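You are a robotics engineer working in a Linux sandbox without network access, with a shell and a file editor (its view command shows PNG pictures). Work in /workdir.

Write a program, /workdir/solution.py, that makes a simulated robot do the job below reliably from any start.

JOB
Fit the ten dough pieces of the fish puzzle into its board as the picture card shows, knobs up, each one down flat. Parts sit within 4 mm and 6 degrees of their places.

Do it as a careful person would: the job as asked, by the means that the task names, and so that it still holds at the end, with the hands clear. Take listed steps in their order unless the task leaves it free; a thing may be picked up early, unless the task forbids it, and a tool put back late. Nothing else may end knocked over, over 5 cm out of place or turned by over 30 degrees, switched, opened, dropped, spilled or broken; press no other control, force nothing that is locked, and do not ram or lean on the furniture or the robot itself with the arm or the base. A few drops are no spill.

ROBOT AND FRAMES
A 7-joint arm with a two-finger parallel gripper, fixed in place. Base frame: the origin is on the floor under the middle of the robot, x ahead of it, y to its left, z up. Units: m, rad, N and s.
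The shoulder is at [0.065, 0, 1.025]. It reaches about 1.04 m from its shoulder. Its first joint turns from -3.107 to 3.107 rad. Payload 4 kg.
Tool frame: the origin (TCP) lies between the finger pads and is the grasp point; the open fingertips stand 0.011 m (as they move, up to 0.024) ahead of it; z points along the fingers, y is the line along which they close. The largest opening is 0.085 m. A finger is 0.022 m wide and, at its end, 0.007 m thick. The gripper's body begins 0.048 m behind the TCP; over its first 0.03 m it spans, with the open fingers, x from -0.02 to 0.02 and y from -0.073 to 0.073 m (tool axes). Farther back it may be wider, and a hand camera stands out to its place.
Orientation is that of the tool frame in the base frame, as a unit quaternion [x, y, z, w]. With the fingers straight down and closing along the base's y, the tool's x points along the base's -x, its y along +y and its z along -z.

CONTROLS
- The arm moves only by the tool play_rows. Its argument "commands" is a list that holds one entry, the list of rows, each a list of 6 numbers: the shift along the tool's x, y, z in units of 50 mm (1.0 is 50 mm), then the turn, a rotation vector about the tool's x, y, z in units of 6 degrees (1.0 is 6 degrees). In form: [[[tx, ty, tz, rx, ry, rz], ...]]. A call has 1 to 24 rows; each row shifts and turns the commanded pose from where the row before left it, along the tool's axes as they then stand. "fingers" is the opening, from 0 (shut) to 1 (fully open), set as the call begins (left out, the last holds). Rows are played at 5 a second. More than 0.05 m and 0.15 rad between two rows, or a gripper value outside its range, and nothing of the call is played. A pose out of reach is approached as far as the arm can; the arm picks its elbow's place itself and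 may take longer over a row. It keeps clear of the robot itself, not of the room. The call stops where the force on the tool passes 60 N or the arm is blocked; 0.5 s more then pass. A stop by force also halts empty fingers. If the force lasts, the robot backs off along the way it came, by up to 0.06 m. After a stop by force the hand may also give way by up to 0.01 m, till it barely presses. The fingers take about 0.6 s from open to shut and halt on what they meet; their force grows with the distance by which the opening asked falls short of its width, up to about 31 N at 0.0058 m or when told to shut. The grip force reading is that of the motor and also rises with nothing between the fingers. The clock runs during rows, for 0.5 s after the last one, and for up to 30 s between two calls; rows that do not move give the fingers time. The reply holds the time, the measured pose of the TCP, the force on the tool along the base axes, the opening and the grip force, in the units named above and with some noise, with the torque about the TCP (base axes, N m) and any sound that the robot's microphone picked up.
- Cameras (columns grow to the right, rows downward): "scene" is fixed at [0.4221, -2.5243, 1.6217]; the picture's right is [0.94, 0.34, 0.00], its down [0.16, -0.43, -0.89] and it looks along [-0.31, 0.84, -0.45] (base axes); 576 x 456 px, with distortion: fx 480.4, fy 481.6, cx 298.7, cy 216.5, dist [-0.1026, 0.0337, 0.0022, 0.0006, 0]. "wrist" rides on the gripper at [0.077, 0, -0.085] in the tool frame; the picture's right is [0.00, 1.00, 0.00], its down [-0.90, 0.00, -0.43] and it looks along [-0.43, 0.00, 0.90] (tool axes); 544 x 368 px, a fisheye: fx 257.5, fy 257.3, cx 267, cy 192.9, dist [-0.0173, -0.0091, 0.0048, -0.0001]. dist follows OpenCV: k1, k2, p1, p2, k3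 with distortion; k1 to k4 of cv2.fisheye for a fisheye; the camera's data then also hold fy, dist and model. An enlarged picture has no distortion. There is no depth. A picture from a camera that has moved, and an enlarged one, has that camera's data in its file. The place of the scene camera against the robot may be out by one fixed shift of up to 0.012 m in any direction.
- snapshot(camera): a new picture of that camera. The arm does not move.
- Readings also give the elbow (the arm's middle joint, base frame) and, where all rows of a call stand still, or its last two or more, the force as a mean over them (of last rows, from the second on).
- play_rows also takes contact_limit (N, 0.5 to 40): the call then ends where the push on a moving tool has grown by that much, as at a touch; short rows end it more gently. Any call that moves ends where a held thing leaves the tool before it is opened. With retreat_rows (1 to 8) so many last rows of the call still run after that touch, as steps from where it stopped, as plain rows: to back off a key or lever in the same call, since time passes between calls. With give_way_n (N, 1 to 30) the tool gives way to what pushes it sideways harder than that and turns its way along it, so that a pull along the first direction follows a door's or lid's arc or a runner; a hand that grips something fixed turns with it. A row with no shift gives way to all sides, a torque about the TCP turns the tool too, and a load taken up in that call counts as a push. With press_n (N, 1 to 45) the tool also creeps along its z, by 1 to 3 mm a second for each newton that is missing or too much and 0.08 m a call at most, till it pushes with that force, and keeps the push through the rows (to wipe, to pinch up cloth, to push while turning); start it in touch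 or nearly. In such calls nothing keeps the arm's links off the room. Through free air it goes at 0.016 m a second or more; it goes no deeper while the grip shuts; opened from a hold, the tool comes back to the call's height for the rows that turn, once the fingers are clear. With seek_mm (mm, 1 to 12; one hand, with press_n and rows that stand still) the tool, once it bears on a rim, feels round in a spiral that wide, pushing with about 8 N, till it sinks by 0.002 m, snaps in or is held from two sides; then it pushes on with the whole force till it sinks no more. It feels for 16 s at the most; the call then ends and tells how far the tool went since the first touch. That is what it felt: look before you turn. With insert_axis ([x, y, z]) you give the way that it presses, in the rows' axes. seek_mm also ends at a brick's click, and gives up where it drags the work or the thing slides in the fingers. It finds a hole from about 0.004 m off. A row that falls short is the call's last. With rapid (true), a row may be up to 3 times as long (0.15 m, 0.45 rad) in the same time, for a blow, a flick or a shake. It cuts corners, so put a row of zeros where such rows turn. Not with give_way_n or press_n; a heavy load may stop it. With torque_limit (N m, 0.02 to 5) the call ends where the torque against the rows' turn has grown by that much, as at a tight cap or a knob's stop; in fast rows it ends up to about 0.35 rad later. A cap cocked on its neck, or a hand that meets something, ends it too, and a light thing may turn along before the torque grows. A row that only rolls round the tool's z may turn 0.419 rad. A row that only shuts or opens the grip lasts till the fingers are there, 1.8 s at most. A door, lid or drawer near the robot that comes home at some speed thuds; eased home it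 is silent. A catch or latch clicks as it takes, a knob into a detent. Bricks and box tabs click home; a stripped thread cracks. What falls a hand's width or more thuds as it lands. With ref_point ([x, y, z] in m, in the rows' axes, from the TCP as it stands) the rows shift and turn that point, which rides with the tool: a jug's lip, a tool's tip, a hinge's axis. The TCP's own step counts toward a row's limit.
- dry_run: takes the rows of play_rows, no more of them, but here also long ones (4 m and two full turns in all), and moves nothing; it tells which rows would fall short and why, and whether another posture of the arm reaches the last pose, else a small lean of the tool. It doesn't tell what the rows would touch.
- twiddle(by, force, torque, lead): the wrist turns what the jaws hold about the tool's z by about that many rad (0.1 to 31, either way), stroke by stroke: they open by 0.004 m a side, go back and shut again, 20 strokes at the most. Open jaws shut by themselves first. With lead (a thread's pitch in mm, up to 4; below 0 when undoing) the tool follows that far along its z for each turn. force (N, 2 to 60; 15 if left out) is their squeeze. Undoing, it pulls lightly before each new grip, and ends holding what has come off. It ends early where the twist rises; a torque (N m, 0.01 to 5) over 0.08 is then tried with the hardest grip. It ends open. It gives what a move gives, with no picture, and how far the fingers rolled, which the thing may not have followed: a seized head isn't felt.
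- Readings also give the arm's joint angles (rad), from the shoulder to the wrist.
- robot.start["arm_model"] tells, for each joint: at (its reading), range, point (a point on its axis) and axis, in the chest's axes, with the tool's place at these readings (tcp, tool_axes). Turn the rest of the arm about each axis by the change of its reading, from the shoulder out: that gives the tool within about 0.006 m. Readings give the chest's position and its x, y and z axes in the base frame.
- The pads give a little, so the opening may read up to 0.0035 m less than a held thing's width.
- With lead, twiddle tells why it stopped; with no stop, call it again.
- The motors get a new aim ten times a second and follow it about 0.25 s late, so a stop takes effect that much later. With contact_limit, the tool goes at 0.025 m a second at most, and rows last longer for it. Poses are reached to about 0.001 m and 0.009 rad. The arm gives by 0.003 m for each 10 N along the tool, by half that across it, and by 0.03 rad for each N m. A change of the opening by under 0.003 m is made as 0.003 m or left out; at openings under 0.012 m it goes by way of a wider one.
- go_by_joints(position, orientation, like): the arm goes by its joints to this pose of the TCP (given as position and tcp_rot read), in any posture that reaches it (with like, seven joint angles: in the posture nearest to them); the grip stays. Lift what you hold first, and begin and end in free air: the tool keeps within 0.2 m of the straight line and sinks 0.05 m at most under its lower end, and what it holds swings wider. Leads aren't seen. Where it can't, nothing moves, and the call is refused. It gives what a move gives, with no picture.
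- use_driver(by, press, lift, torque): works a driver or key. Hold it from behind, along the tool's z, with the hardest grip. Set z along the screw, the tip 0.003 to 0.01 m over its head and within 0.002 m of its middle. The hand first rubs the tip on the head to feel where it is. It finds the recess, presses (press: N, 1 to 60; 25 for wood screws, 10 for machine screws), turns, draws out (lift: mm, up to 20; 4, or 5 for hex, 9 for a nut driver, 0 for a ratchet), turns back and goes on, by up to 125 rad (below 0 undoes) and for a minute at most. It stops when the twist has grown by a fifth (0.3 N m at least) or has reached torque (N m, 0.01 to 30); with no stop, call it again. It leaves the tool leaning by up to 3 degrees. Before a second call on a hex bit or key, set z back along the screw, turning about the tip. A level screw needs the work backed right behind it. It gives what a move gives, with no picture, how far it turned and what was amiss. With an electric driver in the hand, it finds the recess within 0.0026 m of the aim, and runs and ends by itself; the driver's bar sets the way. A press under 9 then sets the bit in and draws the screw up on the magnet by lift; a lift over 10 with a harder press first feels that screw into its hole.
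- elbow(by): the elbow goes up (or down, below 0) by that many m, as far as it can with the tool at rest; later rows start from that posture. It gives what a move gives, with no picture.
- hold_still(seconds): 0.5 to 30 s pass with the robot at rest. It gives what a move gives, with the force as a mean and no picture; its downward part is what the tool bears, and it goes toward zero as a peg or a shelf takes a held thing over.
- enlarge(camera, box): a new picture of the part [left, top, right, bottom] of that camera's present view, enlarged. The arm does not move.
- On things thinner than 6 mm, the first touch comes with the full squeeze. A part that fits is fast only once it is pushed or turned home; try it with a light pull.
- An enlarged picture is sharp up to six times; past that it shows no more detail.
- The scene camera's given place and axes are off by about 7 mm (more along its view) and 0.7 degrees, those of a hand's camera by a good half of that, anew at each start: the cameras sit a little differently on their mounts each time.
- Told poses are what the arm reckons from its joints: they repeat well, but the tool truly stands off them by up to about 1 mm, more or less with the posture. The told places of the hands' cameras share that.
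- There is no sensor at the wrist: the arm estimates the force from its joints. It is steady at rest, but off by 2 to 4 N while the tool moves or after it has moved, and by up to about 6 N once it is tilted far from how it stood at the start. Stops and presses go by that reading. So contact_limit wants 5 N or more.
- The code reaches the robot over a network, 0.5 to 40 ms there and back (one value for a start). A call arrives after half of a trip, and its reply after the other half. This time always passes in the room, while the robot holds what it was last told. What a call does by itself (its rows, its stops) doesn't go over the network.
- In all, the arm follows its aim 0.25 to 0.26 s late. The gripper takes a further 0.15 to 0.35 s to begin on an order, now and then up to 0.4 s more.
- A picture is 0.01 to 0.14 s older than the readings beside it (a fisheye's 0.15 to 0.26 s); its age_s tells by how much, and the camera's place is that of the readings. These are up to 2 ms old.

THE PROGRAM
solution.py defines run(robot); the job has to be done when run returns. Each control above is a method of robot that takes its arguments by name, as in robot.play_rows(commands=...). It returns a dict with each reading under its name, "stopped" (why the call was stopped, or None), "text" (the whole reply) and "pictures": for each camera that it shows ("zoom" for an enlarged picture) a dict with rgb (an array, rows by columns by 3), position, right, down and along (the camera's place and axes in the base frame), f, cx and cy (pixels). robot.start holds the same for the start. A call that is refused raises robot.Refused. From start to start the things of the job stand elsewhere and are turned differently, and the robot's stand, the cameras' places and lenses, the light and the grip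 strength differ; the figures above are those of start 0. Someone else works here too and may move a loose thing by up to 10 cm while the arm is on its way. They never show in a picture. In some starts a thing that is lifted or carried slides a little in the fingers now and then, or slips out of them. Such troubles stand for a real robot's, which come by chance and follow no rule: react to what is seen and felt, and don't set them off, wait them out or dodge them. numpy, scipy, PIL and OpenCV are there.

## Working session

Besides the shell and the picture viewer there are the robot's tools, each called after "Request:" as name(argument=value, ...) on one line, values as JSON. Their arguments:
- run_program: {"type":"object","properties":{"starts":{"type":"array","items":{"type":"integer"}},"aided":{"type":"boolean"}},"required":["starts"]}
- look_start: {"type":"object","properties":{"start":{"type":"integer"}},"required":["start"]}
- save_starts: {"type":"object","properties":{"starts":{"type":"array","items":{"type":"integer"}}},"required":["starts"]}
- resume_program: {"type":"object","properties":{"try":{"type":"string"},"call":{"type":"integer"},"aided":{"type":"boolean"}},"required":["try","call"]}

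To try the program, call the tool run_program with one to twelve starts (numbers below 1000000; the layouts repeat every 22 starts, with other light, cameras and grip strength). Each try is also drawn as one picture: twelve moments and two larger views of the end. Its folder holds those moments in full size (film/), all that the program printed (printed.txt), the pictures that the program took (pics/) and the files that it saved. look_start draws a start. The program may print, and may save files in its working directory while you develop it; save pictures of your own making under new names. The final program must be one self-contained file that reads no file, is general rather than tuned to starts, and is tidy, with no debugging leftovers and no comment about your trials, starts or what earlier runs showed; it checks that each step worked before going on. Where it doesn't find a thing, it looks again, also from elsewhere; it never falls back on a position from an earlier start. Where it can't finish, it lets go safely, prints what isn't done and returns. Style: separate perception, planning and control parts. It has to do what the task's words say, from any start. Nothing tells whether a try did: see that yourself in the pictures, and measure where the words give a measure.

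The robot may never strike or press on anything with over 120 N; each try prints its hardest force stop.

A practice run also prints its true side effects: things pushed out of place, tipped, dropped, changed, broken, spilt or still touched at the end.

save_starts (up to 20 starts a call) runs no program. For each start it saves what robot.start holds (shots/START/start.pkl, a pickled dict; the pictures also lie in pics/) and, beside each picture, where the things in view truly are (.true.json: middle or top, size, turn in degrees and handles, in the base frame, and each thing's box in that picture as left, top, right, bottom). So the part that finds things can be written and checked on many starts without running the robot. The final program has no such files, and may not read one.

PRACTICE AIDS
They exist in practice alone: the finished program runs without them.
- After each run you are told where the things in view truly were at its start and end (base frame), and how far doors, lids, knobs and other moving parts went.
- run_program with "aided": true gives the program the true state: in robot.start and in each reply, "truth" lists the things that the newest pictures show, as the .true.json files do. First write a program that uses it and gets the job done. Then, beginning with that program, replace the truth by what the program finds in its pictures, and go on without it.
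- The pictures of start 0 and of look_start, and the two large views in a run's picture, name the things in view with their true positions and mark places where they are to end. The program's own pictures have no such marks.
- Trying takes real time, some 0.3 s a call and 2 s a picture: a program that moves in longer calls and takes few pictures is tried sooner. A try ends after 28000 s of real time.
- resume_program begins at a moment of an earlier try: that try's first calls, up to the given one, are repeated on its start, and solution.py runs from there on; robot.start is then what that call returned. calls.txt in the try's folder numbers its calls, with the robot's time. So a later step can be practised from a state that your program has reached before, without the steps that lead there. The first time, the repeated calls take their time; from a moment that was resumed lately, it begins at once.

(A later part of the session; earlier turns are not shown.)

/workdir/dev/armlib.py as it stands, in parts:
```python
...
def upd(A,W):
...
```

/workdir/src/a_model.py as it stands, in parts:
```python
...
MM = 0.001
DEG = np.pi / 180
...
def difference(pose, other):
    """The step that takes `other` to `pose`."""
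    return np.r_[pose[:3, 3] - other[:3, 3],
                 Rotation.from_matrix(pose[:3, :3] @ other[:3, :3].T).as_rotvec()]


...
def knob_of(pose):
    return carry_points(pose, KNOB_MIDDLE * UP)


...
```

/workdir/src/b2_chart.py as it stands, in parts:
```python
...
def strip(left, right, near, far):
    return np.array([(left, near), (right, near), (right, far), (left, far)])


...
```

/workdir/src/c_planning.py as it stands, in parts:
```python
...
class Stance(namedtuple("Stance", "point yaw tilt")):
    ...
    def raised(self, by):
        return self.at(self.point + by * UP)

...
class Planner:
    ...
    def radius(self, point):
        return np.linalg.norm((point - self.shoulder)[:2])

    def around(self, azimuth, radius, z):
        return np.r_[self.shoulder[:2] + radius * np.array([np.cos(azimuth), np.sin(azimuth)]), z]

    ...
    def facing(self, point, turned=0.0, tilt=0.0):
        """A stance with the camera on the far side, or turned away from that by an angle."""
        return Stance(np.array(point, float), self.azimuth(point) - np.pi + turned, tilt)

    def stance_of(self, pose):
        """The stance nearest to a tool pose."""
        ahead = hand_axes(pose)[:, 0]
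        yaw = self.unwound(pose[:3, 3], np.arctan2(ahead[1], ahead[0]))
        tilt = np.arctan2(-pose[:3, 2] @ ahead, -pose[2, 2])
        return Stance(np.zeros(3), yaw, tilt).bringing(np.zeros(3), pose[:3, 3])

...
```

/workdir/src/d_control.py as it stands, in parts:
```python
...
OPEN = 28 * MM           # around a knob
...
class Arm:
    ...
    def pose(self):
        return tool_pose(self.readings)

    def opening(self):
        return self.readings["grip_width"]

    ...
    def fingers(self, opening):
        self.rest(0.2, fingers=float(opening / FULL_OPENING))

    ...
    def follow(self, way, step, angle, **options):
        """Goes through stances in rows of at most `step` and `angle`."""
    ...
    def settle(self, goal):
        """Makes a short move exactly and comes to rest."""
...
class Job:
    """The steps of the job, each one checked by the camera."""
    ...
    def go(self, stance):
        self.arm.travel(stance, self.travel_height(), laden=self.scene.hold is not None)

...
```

```bash
cd /workdir; head -150 runs/024_start0/out.txt | cut -c1-190
```

```text
   travel 1 [-0.1  0.8 -0.7  0.1  0.4  0. ] sag 0.001 [1.368, 0.209, 0.346, 1.482, -0.119, 1.065, 0.106]
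  pic 0 find_work call 5 t 6.8
   find board 0.85 0.94 548
   travel 1 [ 0.1 -0.6  0.7  0.2 -0.2 -0.2] sag 0.002 [1.114, 0.232, 0.445, 1.792, -0.185, 0.742, 0.175]
  pic 1 find_work call 9 t 11.0
   travel 1 [-0.3  0.1 -0.6 -0.4  0.4  0.3] sag 0.004 [1.012, 0.572, 0.295, 1.656, -0.346, 0.545, 0.302]
  pic 2 calibrate call 13 t 14.3
   cal [ 2.2 -3.7  1.2  0.4  0.   0.1] 0.98 377
   travel 1 [0.1 0.1 0.6 0.  0.1 0.1] sag 0.028 [1.147, 0.901, 0.724, 1.127, -0.571, 1.302, -1.211]
  pic 3 calibrate call 17 t 19.3
   cal [  4.8 -11.   -0.8  -0.1  -0.3  -0.1] 0.97 452
   travel 1 [ 0.2 -0.1  1.   0.1 -0.2 -0.3] sag 0.044 [1.395, 0.944, 0.923, 1.005, -0.288, 1.405, -1.452]
  pic 4 calibrate call 21 t 22.4
   cal [  4.7 -11.    1.4  -0.1  -0.2   0.1] 0.96 376
   travel 1 [ 0.5 -0.2  0.1  0.  -0.1  0.4] sag 0.006 [0.956, 0.855, 0.283, 1.145, -0.229, 1.169, 0.162]
  pic 5 calibrate call 25 t 27.4
   cal [ 2.3 -3.4 -0.4  0.4 -0.  -0. ] 0.93 443
   travel 1 [0.2 0.8 1.1 0.3 0.  0.1] sag 0.003 [0.787, 0.785, -0.08, 1.002, 0.056, 1.354, 1.55]
  pic 6 calibrate call 29 t 32.2
   cal [-5.7 -5.5 -0.6  0.   0.4 -0. ] 0.94 412
   travel 1 [-0.9 -0.6 -0.6 -0.3  0.1  0.2] sag 0.008 [0.497, 0.913, -0.272, 1.058, -0.206, 1.269, 1.801]
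  pic 7 calibrate call 33 t 35.2
   cal [-4.9 -5.4  1.5  0.   0.4  0.1] 0.99 337
   mount [ 0.3   3.74  2.03 -0.3   0.2   0.14] [0.469 0.436 0.73 ] 0.44
   travel 1 [ 0.3 -1.3  0.4  0.5 -0.3 -0.3] sag 0.001 [0.93, 0.201, 0.07, 1.485, -0.026, 1.047, 0.028]
  pic 8 spot call 37 t 40.2
  pic 9 spot call 38 t 40.2
   accept [('yellow head', -49, 0.98, 0.98)]
  pic 10 spot call 39 t 40.2
   accept [('red belly fin', 162, 0.89, 0.99), ('red belly fin', 162, 0.88, 0.99), ('red belly fin', 46, 0.45, 0.51)]
  pic 11 spot call 40 t 40.2
   accept [('blue top fin', -131, 0.76, 0.78), ('blue top fin', 57, 0.38, 0.42), ('blue lower front', -51, 0.34, 0.35)]
  pic 12 spot call 41 t 40.2
   accept [('orange upper middle', 21, 0.82, 0.83), ('orange lower tail', -168, 0.32, 0.35), ('orange lower tail', 17, 0.23, 0.24)]
  pic 13 spot call 42 t 40.2
   accept [('orange lower tail', 80, 0.98, 0.99), ('orange upper middle', 97, 0.28, 0.49), ('orange upper middle', -90, 0.29, 0.4)]
  pic 14 spot call 43 t 40.2
   accept [('pink lower middle', -75, 0.5, 0.82), ('pink lower middle', -175, 0.25, 0.33), ('pink lower middle', 76, 0.21, 0.3)]
  pic 15 spot call 44 t 40.2
   accept []
  pic 16 spot call 45 t 40.2
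   accept [('green rear', 166, 1.0, 1.0)]
  pic 17 spot call 46 t 40.2
   accept [('purple upper tail', 51, 0.98, 0.98)]
   travel 1 [ 0.1  0.2 -0.2 -0.2  0.2  0.3] sag 0.001 [0.684, 0.232, 0.19, 1.775, -0.084, 0.745, 0.091]
  pic 18 spot call 50 t 46.0
  pic 19 spot call 51 t 46.0
   accept [('red upper front', -160, 0.57, 1.0), ('red upper front', 22, 0.45, 0.81), ('red upper front', 22, 0.45, 0.81)]
  pic 20 spot call 52 t 46.0
   accept [('pink lower middle', -75, 0.91, 0.91), ('pink lower middle', 34, 0.34, 0.34)]
   travel 1 [-1.  -0.4 -0.5  0.  -0.4  0. ] sag 0.000 [0.909, 0.339, 0.037, 1.384, -0.009, 1.412, 0.019]
  pic 21 spot call 56 t 50.1
  pic 22 spot call 57 t 50.1
   accept [('red upper front', -160, 0.93, 0.93), ('red upper front', 22, 0.65, 0.65), ('red upper front', -68, 0.4, 0.4)]
  pic 23 spot call 58 t 50.1
   accept [('blue lower front', 35, 0.9, 0.9), ('blue top fin', 60, 0.45, 0.5), ('blue top fin', 60, 0.45, 0.5)]
CARRY orange upper middle 0.3 24 False t 50.1
   travel 2 [ 0.5  0.6  1.   0.1 -0.   0.1] sag 0.001 [1.297, 1.075, 0.026, 0.927, 0.11, 0.733, -0.305]
  pic 24 pick call 65 t 59.7
   loose [ 0.41 -0.26  0.   -0.   -0.   -0.05  0.  ] 0.87 71
   pinch 11.05 0.0129 8.2
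The orange upper middle: the arm stopped: stopped in row 9: the held thing left the tool; the commanded pose is now the measured one.
CARRY orange upper middle 0.3 24 False t 69.0
   travel 2 [0.4 0.3 0.1 0.1 0.1 0.1] sag 0.001 [1.295, 1.075, 0.024, 0.93, 0.112, 0.731, -0.307]
  pic 25 pick call 80 t 75.5
   loose [ 1.    0.42 -0.    0.   -0.    3.75  0.  ] 0.44 36
The orange upper middle: it is not where it was.
   travel 1 [ 0.1  0.4  0.5  0.1  0.1 -0.2] sag 0.002 [1.279, 0.988, -0.019, 0.721, 0.068, 1.23, -0.262]
  pic 26 spot call 88 t 81.9
  pic 27 spot call 89 t 81.9
   accept [('orange upper middle', -73, 0.42, 0.42), ('orange upper middle', 25, 0.35, 0.35), ('orange lower tail', 98, 0.32, 0.32)]
   travel 1 [ 0.1 -1.4 -1.1  0.2  0.1  0. ] sag 0.000 [0.864, 0.206, -0.01, 1.48, -0.009, 1.051, 0.019]
  pic 28 spot call 93 t 86.6
  pic 29 spot call 94 t 86.6
   accept [('orange upper middle', 115, 0.4, 0.4), ('orange lower tail', 21, 0.27, 0.28), ('orange upper middle', 18, 0.24, 0.24)]
   travel 1 [-0.  -0.2 -0.1  0.1  0.   0. ] sag 0.001 [0.627, 0.229, 0.119, 1.778, -0.058, 0.737, 0.059]
  pic 30 spot call 98 t 90.5
  pic 31 spot call 99 t 90.5
   accept [('orange lower tail', -161, 0.35, 0.41), ('orange lower tail', 19, 0.26, 0.28), ('orange upper middle', 126, 0.22, 0.24)]
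   travel 1 [-0.3  0.2  0.2  0.  -0.1 -0.1] sag 0.001 [0.859, 0.346, -0.033, 1.375, 0.012, 1.419, -0.002]
  pic 32 spot call 103 t 94.2
   travel 1 [-1.2 -0.5 -0.7 -0.3 -0.1 -0.1] sag 0.000 [1.016, 0.232, -0.157, 1.778, 0.063, 0.737, -0.047]
  pic 33 spot call 107 t 97.5
  pic 34 spot call 108 t 97.5
   accept [('orange upper middle', -73, 0.35, 0.35), ('orange lower tail', -165, 0.28, 0.32), ('orange lower tail', 21, 0.27, 0.27)]
   travel 1 [ 0.2  0.5  1.   0.1 -0.1  0. ] sag 0.010 [0.353, 0.426, -0.567, 1.677, 0.054, 1.101, 1.559]
  pic 35 spot call 112 t 102.2
   travel 1 [-0.5 -0.8  0.3  0.1 -0.1 -0.2] sag 0.001 [1.087, 0.358, 0.112, 1.703, 0.15, 1.103, -1.735]
  pic 36 spot call 117 t 110.2
   travel 1 [ 0.7  0.7 -0.4 -0.2  0.3  0.2] sag 0.003 [0.682, 0.415, -0.304, 1.337, 0.188, 0.805, -0.12]
  pic 37 spot call 121 t 115.3
  pic 38 spot call 122 t 115.3
   accept [('orange upper middle', -73, 0.34, 0.34), ('orange lower tail', 21, 0.27, 0.27), ('orange lower tail', 141, 0.23, 0.25)]
   travel 1 [ 1.4 -0.2 -0.9 -0.  -0.3  0. ] sag 0.008 [1.154, 0.997, -0.309, 0.744, 0.291, 1.22, -0.129]
  pic 39 spot call 126 t 120.0
  pic 40 spot call 127 t 120.0
   accept [('orange upper middle', -73, 0.42, 0.42), ('orange upper middle', 25, 0.35, 0.35), ('orange upper middle', -84, 0.32, 0.32)]
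  pic 41 spot call 128 t 120.0
   accept [('orange lower tail', 79, 0.39, 0.43), ('orange lower tail', 79, 0.37, 0.39), ('orange upper middle', 95, 0.07, 0.13)]
   travel 1 [ 0.4 -0.   1.2 -0.2  0.1 -0. ] sag 0.008 [1.148, 1.052, -0.297, 0.834, 0.297, 1.079, -0.148]
  pic 42 examine call 132 t 123.1
   accept [('orange upper middle', -73, 0.34, 0.34), ('orange lower tail', 22, 0.31, 0.31), ('orange upper middle', 18, 0.29, 0.29)]
   board [ 0.58 -0.54  0.15  0.01  0.   -0.11] 0.75 9
   travel 2 [-0.2 -0.4 -0.2  0.3 -0.2  0.1] sag 0.064 [0.562, 1.161, -0.843, 1.271, 0.368, 0.545, 0.815]
  pic 43 examine call 137 t 130.3
   accept [('orange upper middle', -75, 0.45, 0.45), ('orange upper middle', 18, 0.45, 0.45), ('orange upper middle', 18, 0.44, 0.44)]
   travel 1 [-0.1  0.1 -0.6 -0.1 -0.2 -0.1] sag 0.001 [1.025, 0.565, 0.031, 1.847, -0.337, 0.696, 1.541]
  pic 44 examine call 142 t 137.1
   travel 1 [ 0.7  0.2  0.6  0.2  0.1 -0.1] sag 0.001 [1.176, 0.211, 0.387, 1.482, -0.131, 1.065, 0.115]
  pic 45 spot call 146 t 141.9
  pic 46 spot call 147 t 141.9
   accept [('orange upper middle', 116, 0.31, 0.31), ('orange lower tail', 21, 0.3, 0.3), ('orange upper middle', 25, 0.25, 0.25)]
   travel 1 [ 1.2 -1.2 -0.3 -0.3  0.  -0.1] sag 0.005 [1.4, 1.049, 0.269, 0.822, -0.169, 1.1, -0.333]
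  pic 47 examine call 151 t 146.9
   accept [('orange upper middle', -72, 0.38, 0.38), ('orange lower tail', 21, 0.31, 0.31), ('orange lower tail', 98, 0.3, 0.3)]
   board [0. 0. 0. 0. 0. 0.] 0.0 0
   travel 2 [ 0.9  0.2  0.2  0.3 -0.2  0.1] sag 0.032 [0.66, 1.077, -0.592, 1.269, -0.084, 0.527, 1.133]
  pic 48 examine call 155 t 151.7
   accept [('orange upper middle', 18, 0.47, 0.47), ('orange upper middle', 18, 0.47, 0.47), ('orange upper middle', 19, 0.46, 0.46)]
   travel 2 [-0.8  0.1  2.  -0.1  0.4 -0.3] sag 0.001 [0.489, 0.232, -0.056, 1.765, 0.019, 0.75, -0.016]
  pic 49 spot call 160 t 160.1
  pic 50 spot call 161 t 160.1
   accept [('orange lower tail', -161, 0.37, 0.44), ('orange upper middle', 18, 0.22, 0.24), ('orange upper middle', 126, 0.22, 0.24)]
   travel 1 [-2.8 -1.1  0.8  0.2  0.1  0.4] sag 0.003 [1.265, 1.035, -0.117, 0.845, 0.208, 1.079, -0.501]
  pic 51 examine call 165 t 166.0
   accept [('orange upper middle', 115, 0.44, 0.44), ('orange lower tail', 22, 0.3, 0.3), ('orange upper middle', 18, 0.29, 0.29)]
   board [0. 0. 0. 0. 0. 0.] 0.0 0
   travel 2 [ 0.3 -0.4  0.5 -0.4 -0.1 -0.2] sag 0.062 [0.567, 1.155, -0.834, 1.262, 0.361, 0.557, 0.808]
  pic 52 examine call 170 t 173.9
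   accept [('orange upper middle', 18, 0.47, 0.47), ('orange upper middle', 18, 0.47, 0.47), ('orange upper middle', 17, 0.46, 0.46)]
   travel 1 [-0.8 -1.  -0.9  0.5 -0.   0.1] sag 0.006 [1.258, 0.36, 0.565, 1.403, -0.199, 1.428, 0.199]
  pic 53 spot call 175 t 181.3
   travel 1 [ 0.2 -0.2 -0.7 -0.6  0.  -0.5] sag 0.001 [1.449, 0.234, 0.382, 1.785, -0.152, 0.75, 0.141]
  pic 54 spot call 179 t 184.7
  pic 55 spot call 180 t 184.7
   accept [('orange upper middle', -73, 0.34, 0.34), ('orange lower tail', -165, 0.29, 0.33), ('orange lower tail', 141, 0.3, 0.3)]
   travel 1 [ 0.2  2.   0.9  0.4 -0.3 -0.1] sag 0.005 [1.375, 1.019, 0.286, 0.89, -0.255, 1.042, 0.007]
  pic 56 examine call 184 t 189.0
   accept [('orange upper middle', -73, 0.34, 0.34), ('orange lower tail', 98, 0.31, 0.31), ('orange lower tail', 22, 0.29, 0.29)]
   board [ 0.82 -0.76  0.2   0.01  0.01 -0.04] 0.8 12
   travel 2 [-0.  -0.4  0.3 -0.3 -0.1  0.1] sag 0.019 [0.738, 1.005, -0.45, 1.354, -0.298, 0.445, 1.187]
  pic 57 examine call 188 t 193.2
   accept [('orange upper middle', 18, 0.47, 0.47), ('orange upper middle', 18, 0.47, 0.47), ('orange upper middle', 18, 0.46, 0.46)]
   travel 1 [-1.4  0.2  1.7  0.1  0.1 -0.6] sag 0.007 [0.417, 0.403, -0.471, 1.682, 0.003, 1.101, 1.595]
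  pic 58 spot call 193 t 200.4
   travel 1 [ 0.4 -0.4 -0.1  0.3 -0.1 -0.1] sag 0.002 [1.138, 0.358, 0.183, 1.707, 0.12, 1.094, -1.703]
  pic 59 spot call 198 t 208.4
   travel 1 [ 0.   1.  -1.  -0.3  0.2 -0.1] sag 0.003 [0.73, 0.41, -0.237, 1.335, 0.155, 0.805, -0.101]
  pic 60 spot call 202 t 213.5
  pic 61 spot call 203 t 213.5
```

View /workdir/runs/024_start0/film.png

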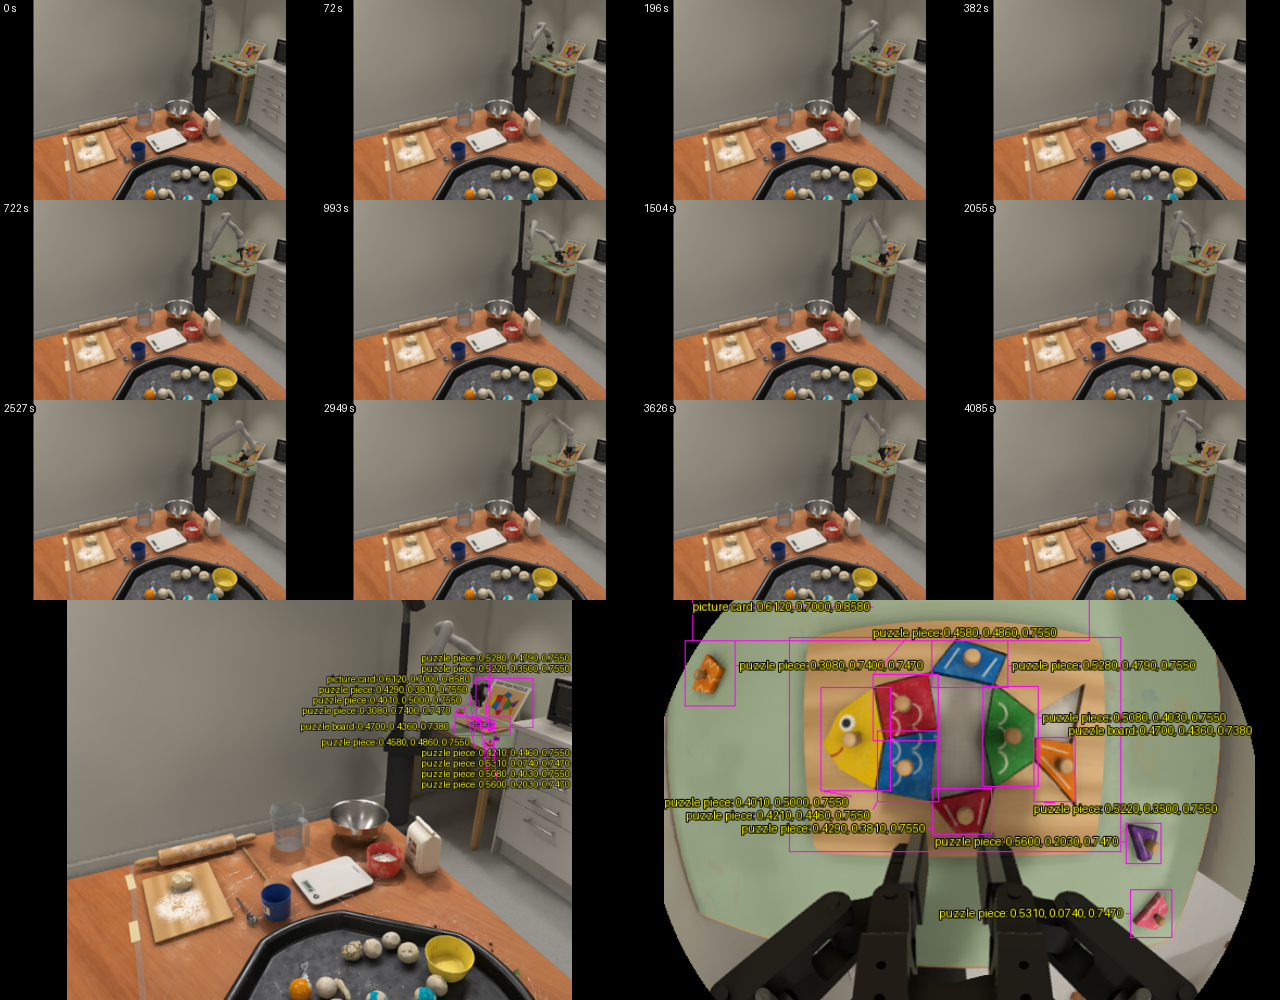

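```bash
cd /workdir; grep -E "^CARRY|pinch|steady|^The|confirm|half down|align|slid" runs/024_start0/out.txt | cut -c1-150 | head -120; sed -n 64,76p runs/024_start0/calls.txt | cut -c1-250
```

```text
CARRY orange upper middle 0.3 24 False t 50.1
   pinch 11.05 0.0129 8.2
The orange upper middle: the arm stopped: stopped in row 9: the held thing left the tool; the commanded pose is now the measured one.
CARRY orange upper middle 0.3 24 False t 69.0
The orange upper middle: it is not where it was.
CARRY blue top fin 0.3 16 False t 226.0
   pinch 10.65 0.0123 8.1
   steady 0.0115 4.2
   pinched [ 0.06 -0.45 -0.02 -0.02  0.    1.23  3.56] 0.92 60
  pic 66 align call 231 t 256.3
   align [-0.61  0.35 33.47  0.26  0.42  1.34] seat [0.1  0.02 0.09] slide 0.4 5.2
  pic 67 align call 234 t 258.2
   align [ 0.46  1.04  0.23 -0.16  0.37 -0.06] seat [0.1  0.02 0.09] slide 1.4 4.4
  pic 68 align call 237 t 260.0
   align [-0.17 -0.1   0.4  -0.16  0.37 -0.05] seat [0.1  0.02 0.09] slide 1.3 4.4
   slid [ 0.68  0.02 -0.28  0.51 -0.45 -1.47  0.1 ] 0.67 41
   half down 0.0015334451280917276 4.4 [-1.4, -1.3, 0.3]
   confirm blue top fin [ 0.48 -0.61 -0.   -0.   -0.   -1.86  1.  ] 0.98 121
CARRY red upper front 0.8 8 False t 269.9
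   pinch 11.35 0.0123 5.0
   steady 0.0119 4.1
   pinched [-0.03  0.73  0.04 -0.   -0.04  0.3  -0.01] 0.92 79
  pic 73 align call 268 t 299.5
   align [ 1.25  0.41 33.03  0.23 -0.09  0.41] seat [ 0.01 -0.   -0.02] slide 1.6 3.7
  pic 74 align call 271 t 301.4
   align [-0.53 -0.34 -0.18 -0.11  0.08 -0.11] seat [ 0.01 -0.   -0.02] slide 1.3 3.8
  pic 75 align call 274 t 303.2
   align [-0.51 -0.29 -0.11 -0.1   0.08 -0.17] seat [ 0.01 -0.   -0.02] slide 1.1 4.2
  pic 76 align call 277 t 305.0
   align [ 0.08  1.01  0.88 -0.16  0.15  0.26] seat [ 0.01 -0.   -0.02] slide 1.2 3.8
  pic 77 align call 280 t 306.7
   align [ 0.88 -0.39 -0.72  0.11 -0.33 -0.15] seat [ 0.01 -0.   -0.02] slide 1.8 3.6
  pic 78 align call 283 t 308.5
   align [-0.77  0.28  0.12 -0.15  0.18 -0.16] seat [ 0.01 -0.   -0.02] slide 1.2 4.2
  pic 79 align call 286 t 310.2
   align [ 0.53 -0.42  0.24 -0.17  0.14  0.36] seat [ 0.01 -0.   -0.02] slide 1.5 3.9
   half down 7.838043955979409e-05 3.8 [-2.7, 1.4, 1.5]
   confirm red upper front [ 0.6  -0.88  0.   -0.   -0.   -0.03  0.05] 0.94 135
CARRY purple upper tail 0.9 8 False t 321.5
   pinch 10.65 0.0115 5.1
The purple upper tail: the arm stopped: stopped in row 12: the held thing left the tool; the commanded pose is now the measured one.
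CARRY purple upper tail 0.9 8 False t 340.3
The purple upper tail: it is not where it was.
CARRY blue lower front 1.2 16 False t 632.3
   pinch 11.05 0.0129 7.2
   steady 0.0115 3.9
   pinched [ 0.08 -0.49 -0.04 -0.03  0.05 -1.01  1.12] 0.82 74
  pic 152 align call 560 t 661.8
   slid [ 0.46  0.04 -0.5   0.39  1.4   0.83 -0.24] 0.80 74
   align [ 1.24  1.92 32.71 -0.64 -1.61  0.48] seat [-0.04 -0.23 -0.16] slide 1.3 3.7
  pic 153 align call 563 t 663.8
   align [ 0.24  0.06  0.19 -0.33  0.27 -0.68] seat [-0.04 -0.24 -0.19] slide 1.2 4.2
  pic 154 align call 566 t 665.5
   align [ 0.09  0.14 -0.2  -0.21 -0.19  0.15] seat [-0.05 -0.24 -0.2 ] slide 1.2 3.7
   half down 0.00010485135440695986 4.1 [-1.5, 1.1, 0.5]
   confirm blue lower front [ 0.57 -0.45 -0.    0.   -0.    0.73  0.48] 0.95 114
CARRY orange lower tail 1.4 8 False t 675.0
   pinch 10.65 0.0123 6.8
   steady 0.0115 4.4
   pinched [ 0.56  0.21  0.    0.   -0.01  0.46  2.46] 0.81 58
  pic 159 align call 596 t 700.8
   align [-0.33 -1.67 33.83  0.    0.34 -0.59] seat [0.01 0.17 0.31] slide 1.2 4.6
  pic 160 align call 599 t 702.7
   align [-0.46  0.96 -0.55  0.37 -0.25  0.3 ] seat [0.01 0.17 0.31] slide 0.8 4.6
  pic 161 align call 602 t 704.5
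   slid [-0.21  0.02  1.39  0.02  0.4   0.16 -0.27] 0.85 60
   align [ 0.98 -0.28  1.38  0.23 -0.18  0.4 ] seat [0.01 0.17 0.3 ] slide 1.2 4.4
  pic 162 align call 605 t 706.2
   align [-0.5   0.39  0.42  0.14 -0.18  0.01] seat [0.01 0.17 0.3 ] slide 1.4 4.2
  pic 163 align call 608 t 707.9
   align [ 0.59 -0.44  0.49 -0.01  0.38  0.04] seat [0.01 0.17 0.3 ] slide 1.8 4.7
  pic 164 align call 611 t 709.7
   align [-0.43  0.36 -0.    0.14 -0.17  0.06] seat [0.01 0.17 0.3 ] slide 1.9 4.4
  pic 165 align call 614 t 711.6
   align [ 0.14 -0.63 -0.69  0.14  0.17 -0.15] seat [0.01 0.17 0.31] slide 1.6 4.9
   half down 0.0004994920786904196 4.4 [-2.7, 0.1, 1.0]
   confirm orange lower tail [ 0.96 -1.83  0.   -0.    0.   -0.13  0.35] 0.67 86
CARRY orange lower tail 5.7 16 True t 728.7
   pinch 11.35 0.0129 3.3
   steady 0.0119 2.3
   pinched [ 0.69 -0.91  0.   -0.01 -0.02 -1.15  0.78] 0.73 43
   slid [-1.51 -0.09 -0.02 -0.85 -1.3  -4.09 -0.22] 0.89 65
   confirm orange lower tail [ 0.51  1.39 -0.    0.    0.    0.42  2.61] 0.95 122
CARRY orange lower tail 0.6 16 False t 760.3
   pinch 11.05 0.0129 3.8
   steady 0.0123 3.1
   pinched [ 0.18 -0.32  0.   -0.    0.    0.15 -2.42] 0.95 70
  pic 176 align call 683 t 779.8
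   align [ 1.2  -0.96 34.19 -0.21  0.16  1.2 ] seat [-0.14  0.14 -0.71] slide 1.4 2.4
  pic 177 align call 686 t 781.6
   align [-1.    0.23  0.5  -0.11  0.13 -0.37] seat [-0.14  0.13 -0.7 ] slide 0.9 2.8
  pic 178 align call 689 t 783.4
   align [ 0.34 -0.24 -1.06 -0.07  0.03  0.09] seat [-0.14  0.13 -0.7 ] slide 1.1 3.0
  pic 179 align call 692 t 785.1
   align [ 0.22 -0.13  0.03 -0.07  0.03  0.1 ] seat [-0.14  0.13 -0.7 ] slide 1.5 2.5
   slid [ 0.88 -0.01 -0.61 -0.21  1.07  0.37 -0.04] 0.68 51
   half down 0.0011975132522387575 2.5 [-0.2, 0.2, -0.2]
   confirm orange lower tail [ 0.26 -0.22 -0.   -0.    0.    0.34 -1.  ] 0.83 106
CARRY red belly fin 1.4 16 False t 794.6
   pinch 11.05 0.0119 5.9
   steady 0.0115 4.3
   pinched [-0.09  0.29  0.03  0.02 -0.01  0.66  1.24] 0.92 59
The red belly fin: the arm stopped: stopped in row 21: the held thing left the tool; the commanded pose is now the measured one.
CARRY red belly fin 0.7 16 False t 1104.8
   pinch 10.65 0.0115 5.0
   steady 0.0115 4.5
   pinched [-0.27 -0.53  0.01 -0.    0.    0.54  0.23] 0.86 49
  pic 251 align call 955 t 1132.5
   align [ 0.06  0.61 33.34  0.11  0.06  0.67] seat [ 0.11  0.02 -0.05] slide 1.1 4.8
  pic 252 align call 958 t 1134.5
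   align [-0.5   0.14  0.18  0.19 -0.05  0.04] seat [ 0.11  0.02 -0.05] slide 0.9 4.3
  pic 253 align call 961 t 1136.2
   align [ 0.63  0.7   0.37  0.19 -0.05  0.09] seat [ 0.11  0.02 -0.05] slide 0.5 5.0
  pic 254 align call 964 t 1138.0
   align [-0.12  0.33 -0.75  0.13 -0.06 -0.36] seat [ 0.11  0.02 -0.05] slide 0.7 5.2
  pic 255 align call 967 t 1139.7
   align [ 0.45 -0.85  0.23  0.12 -0.04  0.22] seat [ 0.11  0.02 -0.06] slide 0.8 4.5
  pic 256 align call 970 t 1141.4
   align [-0.37  0.28  0.37  0.19 -0.05  0.11] seat [ 0.11  0.02 -0.06] slide 0.6 4.7
  pic 257 align call 973 t 1143.2
64 59.7 s play_rows
65 59.7 s enlarge
66 60.6 s go_by_joints
67 61.5 s play_rows
68 62.6 s play_rows
69 64.6 s play_rows
70 65.5 s play_rows
71 66.6 s play_rows
72 67.5 s play_rows
73 69.0 s play_rows
74 71.0 s play_rows
75 71.7 s go_by_joints
76 72.6 s play_rows
```

```bash
cd /workdir; cat > dev/x_head.py <<'E'

import pickle, builtins
K = np.array([1e3, 1e3, 1e3, 57.3, 57.3, 57.3])
np.set_printoptions(precision=3, suppress=True, linewidth=200, legacy='1.25')
def show(s): return f"{np.round(s.fit.params*np.r_[K,100],2)} {s.fit.support:.2f} {s.fit.length}"
def print(*a,**k): pass
out=open('out.txt','w')
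def log(*a): builtins.print(*a,file=out,flush=True)
E
sed -n '/^def truth_pose/,$p' dev/armlib.py >> dev/x_head.py
cat > dev/xb.sh <<'E'
#!/bin/bash
cd /workdir; cat src/a_model.py src/b1_view.py src/b2_chart.py src/b3_scene.py src/c_planning.py src/d_control.py dev/x_head.py $1 > solution.py; python -m py_compile solution.py
E
chmod +x dev/xb.sh
cat > dev/e12.py <<'E'
def run(robot):
    J=Job(robot); A=J.arm; pl=J.planner; W={}; rng=np.random.default_rng(int(abs(robot.start['position'][0])*1e5)); Z=[[0.]*6]
    def truth():
        class T: truth=robot.snapshot(camera='wrist')['truth']
        upd(T,W)
    def call(n,**kw):
        t0=A.readings['t']; s=A.readings=robot.play_rows(commands=[Z*n],**kw)
        return '%.1f/%.1f/%.1f%s'%(s['t']-t0,s['grip_width']*1e3,s['grip_force'],'S' if s['stopped'] else '')
    A.fingers(OPEN); J.go(pl.facing(pl.around(45*DEG,0.45,1.1),0,0.2)); truth()
    for i in range(10):
        if i not in W or not 0.36<pl.radius(W[i][:3,3])<0.78: continue
        J.go(pl.facing(knob_of(W[i]),0,16*DEG).raised(0.03)); truth(); a=pl.facing(knob_of(W[i]),0,16*DEG)
        for k in range(6):
            f=rng.uniform(9.0,12.6)*MM; A.fingers(f); L=A.opening(); A.fingers(OPEN); A.settle(a)
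            e=difference(A.pose(),a.pose())*K
            o=[call(1,fingers=f/0.085),call(24),call(24)]
            log('%.2f %.1f'%(f*1e3,L*1e3),i,k,*o,'|',*np.round(e,2)); A.fingers(OPEN); A.stance=pl.stance_of(A.pose()); A.follow([a.raised(0.03)],0.015,0.1)
            if 'S' in ''.join(o): break
E
dev/xb.sh dev/e12.py
```

```text
(no output)
```

Request:
run_program(starts=[0,3,5,9], aided=true)

```text
start 0: the program ran to its end; ended at 532 s after 299 calls; force stops 0; side effects: none; picture: runs/025_start0/film.png
truly, at the start (base frame, m): puzzle board middle [0.47, 0.436, 0.738], turned -43.0 degrees; puzzle piece middle [0.701, 0.204, 0.747], turned -49.0 degrees; puzzle piece middle [0.408, 0.248, 0.747], turned -160.0 degrees; puzzle piece middle [0.459, 0.137, 0.747], turned 34.0 degrees; puzzle piece middle [0.308, 0.74, 0.747], turned 21.0 degrees; puzzle piece middle [0.532, 0.074, 0.747], turned -75.0 degrees; puzzle piece middle [0.222, 0.676, 0.747], turned 166.0 degrees; puzzle piece middle [0.56, 0.203, 0.747], turned 51.0 degrees; puzzle piece middle [0.212, 0.435, 0.747], turned 80.0 degrees; puzzle piece middle [0.629, 0.29, 0.747], turned -131.0 degrees; puzzle piece middle [0.089, 0.548, 0.747], turned 162.0 degrees
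truly, at the end (base frame, m): puzzle board middle [0.47, 0.436, 0.738], turned -43.0 degrees; puzzle piece middle [0.409, 0.248, 0.747], turned -161.0 degrees; puzzle piece middle [0.459, 0.137, 0.747], turned 35.0 degrees; puzzle piece middle [0.308, 0.74, 0.747], turned 20.0 degrees; puzzle piece middle [0.532, 0.074, 0.747], turned -78.0 degrees; puzzle piece middle [0.222, 0.676, 0.747], turned 166.0 degrees; puzzle piece middle [0.561, 0.201, 0.747], turned 52.0 degrees; puzzle piece middle [0.211, 0.436, 0.747], turned 79.0 degrees; puzzle piece middle [0.629, 0.289, 0.747], turned -132.0 degrees; puzzle piece middle [0.089, 0.548, 0.747], turned 162.0 degrees
truly, parts that move: top drawer slides from 0 (shut) to 475 (open) mm: 0 at the start, 0 to 0 on the way, 0 at the end; mini oven door turns from 0 (shut) to 88 (open) degrees: -0 at the start, -0 to -0 on the way, -0 at the end; second drawer slides from 0 (shut) to 475 (open) mm: 0 at the start, 0 to 0 on the way, 0 at the end

start 3: the program ran to its end; ended at 860 s after 451 calls; force stops 0; side effects: none; picture: runs/025_start3/film.png
truly, at the start (base frame, m): puzzle board middle [0.448, 0.428, 0.738], turned -43.0 degrees; puzzle piece middle [0.683, 0.2, 0.747], turned 110.0 degrees; puzzle piece middle [0.205, 0.418, 0.747], turned 116.0 degrees; puzzle piece middle [0.544, 0.109, 0.747], turned -32.0 degrees; puzzle piece middle [0.219, 0.738, 0.747], turned -114.0 degrees; puzzle piece middle [0.374, 0.223, 0.747], turned 7.0 degrees; puzzle piece middle [0.182, 0.619, 0.747], turned -59.0 degrees; puzzle piece middle [0.718, 0.426, 0.747], turned -52.0 degrees; puzzle piece middle [0.25, 0.516, 0.747], turned -53.0 degrees; puzzle piece middle [0.557, 0.234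, 0.747], turned 68.0 degrees; puzzle piece middle [0.112, 0.442, 0.747], turned 22.0 degrees
truly, at the end (base frame, m): puzzle board middle [0.448, 0.428, 0.738], turned -43.0 degrees; puzzle piece middle [0.684, 0.2, 0.747], turned 110.0 degrees; puzzle piece middle [0.205, 0.418, 0.747], turned 114.0 degrees; puzzle piece middle [0.543, 0.109, 0.747], turned -32.0 degrees; puzzle piece middle [0.219, 0.737, 0.747], turned -116.0 degrees; puzzle piece middle [0.374, 0.223, 0.747], turned 7.0 degrees; puzzle piece middle [0.182, 0.619, 0.747], turned -61.0 degrees; puzzle piece middle [0.251, 0.516, 0.747], turned -53.0 degrees; puzzle piece middle [0.557, 0.234, 0.747], turned 67.0 degrees; puzzle piece middle [0.113, 0.441, 0.747], turned 23.0 degrees
truly, parts that move: top drawer slides from 0 (shut) to 475 (open) mm: 0 at the start, 0 to 0 on the way, 0 at the end; mini oven door turns from 0 (shut) to 88 (open) degrees: -0 at the start, -0 to -0 on the way, -0 at the end

start 5: the program ran to its end; ended at 869 s after 447 calls; force stops 0; side effects: none; picture: runs/025_start5/film.png
truly, at the start (base frame, m): puzzle board middle [0.409, 0.431, 0.738], turned -39.0 degrees; puzzle piece middle [0.687, 0.291, 0.747], turned 32.0 degrees; puzzle piece middle [0.256, 0.311, 0.747], turned -154.0 degrees; puzzle piece middle [0.618, 0.132, 0.747], turned 147.0 degrees; puzzle piece middle [0.221, 0.674, 0.747], turned 41.0 degrees; puzzle piece middle [0.466, 0.073, 0.747], turned -111.0 degrees; puzzle piece middle [0.233, 0.548, 0.747], turned -53.0 degrees; puzzle piece middle [0.522, 0.187, 0.747], turned -25.0 degrees; puzzle piece middle [0.164, 0.42, 0.747], turned -148.0 degrees; puzzle piece middle [0.34, 0.227, 0.747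], turned -60.0 degrees; puzzle piece middle [0.035, 0.512, 0.747], turned -44.0 degrees
truly, at the end (base frame, m): puzzle board middle [0.409, 0.431, 0.738], turned -39.0 degrees; puzzle piece middle [0.687, 0.291, 0.747], turned 30.0 degrees; puzzle piece middle [0.257, 0.31, 0.747], turned -155.0 degrees; puzzle piece middle [0.618, 0.132, 0.747], turned 146.0 degrees; puzzle piece middle [0.221, 0.674, 0.747], turned 42.0 degrees; puzzle piece middle [0.466, 0.073, 0.747], turned -112.0 degrees; puzzle piece middle [0.233, 0.548, 0.747], turned -53.0 degrees; puzzle piece middle [0.522, 0.187, 0.747], turned -27.0 degrees; puzzle piece middle [0.166, 0.42, 0.747], turned -148.0 degrees; puzzle piece middle [0.34, 0.227, 0.747], turned -60.0 degrees; puzzle piece middle [0.036, 0.512, 0.747], turned -45.0 degrees
truly, parts that move: top drawer slides from 0 (shut) to 475 (open) mm: 0 at the start, 0 to 0 on the way, 0 at the end; mini oven door turns from 0 (shut) to 88 (open) degrees: -0 at the start, -0 to -0 on the way, -0 at the end

start 9: the program ran to its end; ended at 941 s after 488 calls; force stops 0; side effects: none; picture: runs/025_start9/film.png
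truly, at the start (base frame, m): puzzle board middle [0.407, 0.435, 0.738], turned -41.0 degrees; puzzle piece middle [0.655, 0.313, 0.747], turned -98.0 degrees; puzzle piece middle [0.145, 0.509, 0.747], turned -28.0 degrees; puzzle piece middle [0.467, 0.196, 0.747], turned -68.0 degrees; puzzle piece middle [0.299, 0.722, 0.747], turned -36.0 degrees; puzzle piece middle [0.34, 0.235, 0.747], turned -147.0 degrees; puzzle piece middle [0.093, 0.63, 0.747], turned 110.0 degrees; puzzle piece middle [0.48, 0.073, 0.747], turned 112.0 degrees; puzzle piece middle [0.135, 0.384, 0.747], turned -103.0 degrees; puzzle piece middle [0.559, 0.142, 0.747], turned 32.0 degrees; puzzle piece middle [0.087, 0.453, 0.747], turned 44.0 degrees
truly, at the end (base frame, m): puzzle board middle [0.407, 0.435, 0.738], turned -41.0 degrees; puzzle piece middle [0.144, 0.508, 0.747], turned -28.0 degrees; puzzle piece middle [0.522, 0.227, 0.747], turned -68.0 degrees; puzzle piece middle [0.298, 0.722, 0.747], turned -36.0 degrees; puzzle piece middle [0.339, 0.235, 0.747], turned -147.0 degrees; puzzle piece middle [0.092, 0.629, 0.747], turned 110.0 degrees; puzzle piece middle [0.48, 0.073, 0.747], turned 114.0 degrees; puzzle piece middle [0.136, 0.384, 0.747], turned -103.0 degrees; puzzle piece middle [0.559, 0.143, 0.747], turned 32.0 degrees; puzzle piece middle [0.088, 0.453, 0.747], turned 46.0 degrees
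```

```bash
cd /workdir; python - <<'E'
import glob,numpy as np
R=[]
for f in sorted(glob.glob('runs/025_*/out.txt')):
    for l in open(f):
        a,b=l.split('|'); a=a.split(); R.append((float(a[0]),float(a[1]),f[14],a[2],a[3],a[4:],[float(x) for x in b.split()]))
R.sort()
E=np.array([r[6] for r in R]); print('landing mean',E.mean(0).round(2),'sd',E.std(0).round(2),len(E))
for r in R:
    if 'S' in ''.join(r[5]): print(r[:5],*r[5])
for lo in np.arange(9,12.6,0.4):
    q=[r for r in R if lo<=r[0]<lo+.4 and float(r[5][0].split('/')[2].strip('S'))>1]
    F=np.array([[float(x.split('/')[2].strip('S')) for x in r[5]] for r in q])
    print('%.1f'%lo,len(q),sum('S' in ''.join(r[5]) for r in q),np.median(F,0),F[:,0].max(), 'first grips',[r[5][0].split('/')[2] for r in q if r[4]=='0'])
for r in R:
    if r[0]>11.9: print(r[:5],*r[5])
E
```

```text
landing mean [ 0.02  0.09  0.22  0.01 -0.02 -0.03] sd [0.26 0.27 0.28 0.13 0.12 0.15] 163
(9.61, 9.5, '0', '0', '3') 1.1/11.5/11.3 2.3/10.1/2.9S 5.3/10.5/3.2
(10.13, 10.5, '0', '1', '3') 0.9/11.9/9.6 1.3/12.3/6.0S 1.3/19.6/1.3S
(10.36, 10.5, '0', '8', '2') 1.1/11.9/9.6 1.8/17.1/2.0S 5.3/10.9/0.7
(10.82, 11.2, '0', '4', '0') 2.1/11.9/1.4S 5.3/11.2/0.0 5.3/11.2/0.1
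(11.02, 10.9, '0', '6', '4') 1.1/12.3/7.2 1.4/11.9/1.7S 5.3/11.5/1.0
(11.66, 11.6, '9', '9', '3') 1.1/13.3/3.4 2.6/20.4/0.1S 5.3/11.9/0.2
(11.76, 11.5, '0', '3', '1') 1.9/13.3/9.2S 1.4/13.3/4.9S 5.3/12.3/2.5
(11.81, 11.5, '0', '9', '0') 1.8/13.3/2.7S 5.3/12.9/1.7 5.3/12.9/2.1
(11.88, 12.2, '5', '6', '5') 1.2/13.1/2.4 2.8/20.8/0.1S 5.3/12.2/1.2
(11.89, 12.3, '3', '9', '5') 1.9/14.4/0.0 0.5/18.4/2.7S 5.3/12.7/1.0
(11.94, 12.2, '9', '8', '1') 2.2/12.2/0.5S 5.3/12.9/1.9 5.3/12.9/1.6
(11.98, 12.0, '3', '4', '0') 2.1/11.2/21.5 0.8/14.1/0.4S 5.3/12.3/0.5
(12.07, 12.5, '5', '3', '2') 2.1/12.8/0.9S 5.3/12.8/0.5 5.3/12.8/1.4
(12.19, 12.3, '3', '1', '3') 1.2/13.1/2.4 2.3/13.1/0.0S 5.3/12.7/0.8
(12.2, 12.3, '3', '3', '5') 2.1/10.4/21.1 0.6/22.0/0.0S 5.3/12.3/1.5
(12.22, 12.2, '9', '3', '1') 1.4/22.1/0.3 0.5/14.3/1.5S 5.3/12.2/1.3
(12.24, 12.5, '5', '9', '2') 1.1/13.1/2.2 1.8/12.5/1.1S 5.3/12.8/1.2
(12.26, 12.3, '3', '7', '3') 2.3/21.3/0.1S 5.3/12.7/1.2 5.3/12.7/1.7
(12.27, 12.3, '0', '5', '2') 1.1/12.3/14.2 0.8/18.5/2.6S 5.3/11.9/0.6
(12.33, 12.3, '0', '7', '0') 1.0/12.3/25.2 0.9/22.4/0.0S 5.3/12.3/0.1
(12.34, 12.7, '3', '2', '3') 1.1/13.1/9.3 1.6/13.1/1.1S 5.3/13.1/1.2
(12.38, 12.9, '0', '2', '2') 1.9/16.4/2.3S 5.3/12.9/1.1 5.3/12.9/1.1
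(12.42, 12.8, '5', '5', '1') 2.0/22.4/0.1S 5.3/12.8/1.2 5.3/12.8/0.5
(12.44, 12.7, '3', '8', '0') 2.2/13.1/0.5S 5.3/13.1/0.3 5.4/13.1/0.8
(12.57, 12.9, '9', '6', '3') 1.1/12.9/12.3 0.9/21.8/1.3S 5.4/12.9/0.0
9.0 13 0 [8.  5.2 5.4] 10.5 first grips ['8.9', '5.7', '10.5', '6.8', '7.3']
9.4 19 1 [6.7 4.8 4.8] 12.2 first grips ['7.9', '12.2', '6.2', '6.4', '5.9']
9.8 22 1 [6.25 4.5  4.2 ] 10.7 first grips ['10.7', '9.1', '10.2', '5.2', '7.6', '6.7', '5.6']
10.2 16 1 [5.8  3.55 3.55] 9.6 first grips ['5.7', '6.2', '4.5', '4.9']
10.6 19 1 [5.1 3.4 3.2] 6.9 first grips ['4.1', '4.8', '5.4', '1.4S', '4.2']
11.0 13 1 [3.9 2.5 2.3] 7.2 first grips ['3.6', '5.2', '3.0', '3.3', '3.9']
11.4 17 2 [3.5 1.9 2. ] 9.2 first grips []
11.8 19 5 [3.2 1.5 1.6] 21.5 first grips ['2.7S', '3.6', '21.5', '3.3', '2.1']
12.2 16 6 [2.4  1.15 0.95] 25.2 first grips ['25.2', '2.1']
(11.94, 12.2, '9', '8', '1') 2.2/12.2/0.5S 5.3/12.9/1.9 5.3/12.9/1.6
(11.96, 11.5, '5', '7', '2') 1.2/13.1/3.5 5.3/12.5/1.5 5.3/12.5/1.9
(11.97, 12.3, '3', '0', '4') 1.8/12.7/0.5 5.3/12.7/1.5 5.3/12.7/1.3
(11.98, 11.6, '9', '6', '1') 1.1/12.9/3.1 5.4/12.2/2.0 5.3/12.2/1.6
(11.98, 12.0, '3', '4', '0') 2.1/11.2/21.5 0.8/14.1/0.4S 5.3/12.3/0.5
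(12.01, 11.6, '3', '3', '3') 1.4/13.1/2.6 5.3/12.7/1.6 5.3/12.7/1.7
(12.02, 11.9, '9', '1', '0') 1.1/13.3/3.3 5.3/12.9/1.3 5.3/12.9/1.5
(12.05, 11.9, '9', '6', '0') 1.1/13.3/2.1 5.3/12.9/1.3 5.3/12.9/1.1
(12.06, 12.5, '5', '1', '1') 1.1/13.4/1.6 5.3/12.8/0.4 5.3/12.8/1.4
(12.07, 12.5, '5', '3', '2') 2.1/12.8/0.9S 5.3/12.8/0.5 5.3/12.8/1.4
(12.17, 11.5, '5', '6', '2') 0.9/13.1/3.2 5.3/12.5/1.1 5.3/12.5/1.4
(12.19, 12.3, '3', '1', '3') 1.2/13.1/2.4 2.3/13.1/0.0S 5.3/12.7/0.8
(12.2, 12.3, '3', '3', '5') 2.1/10.4/21.1 0.6/22.0/0.0S 5.3/12.3/1.5
(12.22, 12.2, '9', '3', '1') 1.4/22.1/0.3 0.5/14.3/1.5S 5.3/12.2/1.3
(12.24, 12.5, '5', '9', '2') 1.1/13.1/2.2 1.8/12.5/1.1S 5.3/12.8/1.2
(12.26, 12.3, '3', '7', '3') 2.3/21.3/0.1S 5.3/12.7/1.2 5.3/12.7/1.7
(12.27, 12.3, '0', '5', '2') 1.1/12.3/14.2 0.8/18.5/2.6S 5.3/11.9/0.6
(12.29, 12.0, '3', '2', '1') 1.1/13.1/2.7 5.3/12.7/1.6 5.3/12.7/1.4
(12.29, 12.5, '5', '6', '1') 1.1/13.1/2.1 5.3/12.8/1.4 5.3/12.8/1.5
(12.3, 12.2, '9', '4', '5') 1.1/13.3/2.2 5.3/12.9/1.6 5.3/12.9/0.9
(12.33, 12.3, '0', '7', '0') 1.0/12.3/25.2 0.9/22.4/0.0S 5.3/12.3/0.1
(12.34, 11.9, '0', '8', '1') 1.1/13.3/2.8 5.3/12.9/1.7 5.3/12.3/1.8
(12.34, 12.7, '3', '2', '3') 1.1/13.1/9.3 1.6/13.1/1.1S 5.3/13.1/1.2
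(12.37, 12.2, '9', '6', '2') 1.1/13.3/2.5 5.3/12.9/0.9 5.3/12.9/0.5
(12.38, 12.9, '0', '2', '2') 1.9/16.4/2.3S 5.3/12.9/1.1 5.3/12.9/1.1
(12.4, 12.9, '0', '6', '1') 0.9/13.3/1.6 5.3/13.3/1.3 5.3/13.3/1.0
(12.42, 12.8, '5', '5', '1') 2.0/22.4/0.1S 5.3/12.8/1.2 5.3/12.8/0.5
(12.44, 12.7, '3', '8', '0') 2.2/13.1/0.5S 5.3/13.1/0.3 5.4/13.1/0.8
(12.45, 12.2, '9', '5', '3') 1.1/13.6/2.8 5.3/12.9/1.1 5.3/12.9/1.5
(12.48, 12.5, '5', '4', '2') 1.1/13.1/2.0 5.3/13.1/1.2 5.3/13.1/0.9
(12.49, 12.3, '0', '8', '0') 1.1/13.3/2.1 5.3/12.9/0.8 5.3/12.9/0.9
(12.57, 12.9, '9', '6', '3') 1.1/12.9/12.3 0.9/21.8/1.3S 5.4/12.9/0.0
(12.57, 12.9, '9', '9', '1') 1.1/13.3/1.2 5.3/13.3/0.7 5.3/13.3/0.6
```

```bash
cd /workdir; sed -e 's/f=rng.uniform(9.0,12.6)\*MM; A.fingers(f); L=A.opening(); A.fingers(OPEN); A.settle(a)/f=rng.uniform(10.2,11.6)*MM; A.settle(a); d=rng.uniform(0,1.0); L=d*MM/' -e 's/o=\[call(1,fingers=f\/0.085),call(24),call(24)\]/o=[call(1,fingers=f\/0.085),call(1,fingers=(A.opening()-d*MM)\/0.085),call(24)]/' dev/e12.py > dev/e13.py; dev/xb.sh dev/e13.py; grep -n "d=rng\|o=\[" dev/e13.py
```

```text
14:            f=rng.uniform(10.2,11.6)*MM; A.settle(a); d=rng.uniform(0,1.0); L=d*MM
16:            o=[call(1,fingers=f/0.085),call(1,fingers=(A.opening()-d*MM)/0.085),call(24)]
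```

Request:
run_program(starts=[0], aided=true)

```text
start 0: the program ran to its end; ended at 541 s after 343 calls; force stops 0; side effects: none; picture: runs/026_start0/film.png
truly, at the start (base frame, m): puzzle board middle [0.47, 0.436, 0.738], turned -43.0 degrees; puzzle piece middle [0.701, 0.204, 0.747], turned -49.0 degrees; puzzle piece middle [0.408, 0.248, 0.747], turned -160.0 degrees; puzzle piece middle [0.459, 0.137, 0.747], turned 34.0 degrees; puzzle piece middle [0.308, 0.74, 0.747], turned 21.0 degrees; puzzle piece middle [0.532, 0.074, 0.747], turned -75.0 degrees; puzzle piece middle [0.222, 0.676, 0.747], turned 166.0 degrees; puzzle piece middle [0.56, 0.203, 0.747], turned 51.0 degrees; puzzle piece middle [0.212, 0.435, 0.747], turned 80.0 degrees; puzzle piece middle [0.629, 0.29, 0.747], turned -131.0 degrees; puzzle piece middle [0.089, 0.548, 0.747], turned 162.0 degrees
truly, at the end (base frame, m): puzzle board middle [0.47, 0.436, 0.738], turned -43.0 degrees; puzzle piece middle [0.408, 0.247, 0.747], turned -159.0 degrees; puzzle piece middle [0.459, 0.137, 0.747], turned 36.0 degrees; puzzle piece middle [0.309, 0.74, 0.747], turned 20.0 degrees; puzzle piece middle [0.532, 0.074, 0.747], turned -77.0 degrees; puzzle piece middle [0.222, 0.676, 0.747], turned 165.0 degrees; puzzle piece middle [0.561, 0.2, 0.747], turned 52.0 degrees; puzzle piece middle [0.21, 0.436, 0.747], turned 78.0 degrees; puzzle piece middle [0.629, 0.289, 0.747], turned -133.0 degrees; puzzle piece middle [0.089, 0.548, 0.747], turned 161.0 degrees
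truly, parts that move: top drawer slides from 0 (shut) to 475 (open) mm: 0 at the start, 0 to 0 on the way, 0 at the end; mini oven door turns from 0 (shut) to 88 (open) degrees: -0 at the start, -0 to -0 on the way, -0 at the end; second drawer slides from 0 (shut) to 475 (open) mm: 0 at the start, 0 to 0 on the way, 0 at the end
```

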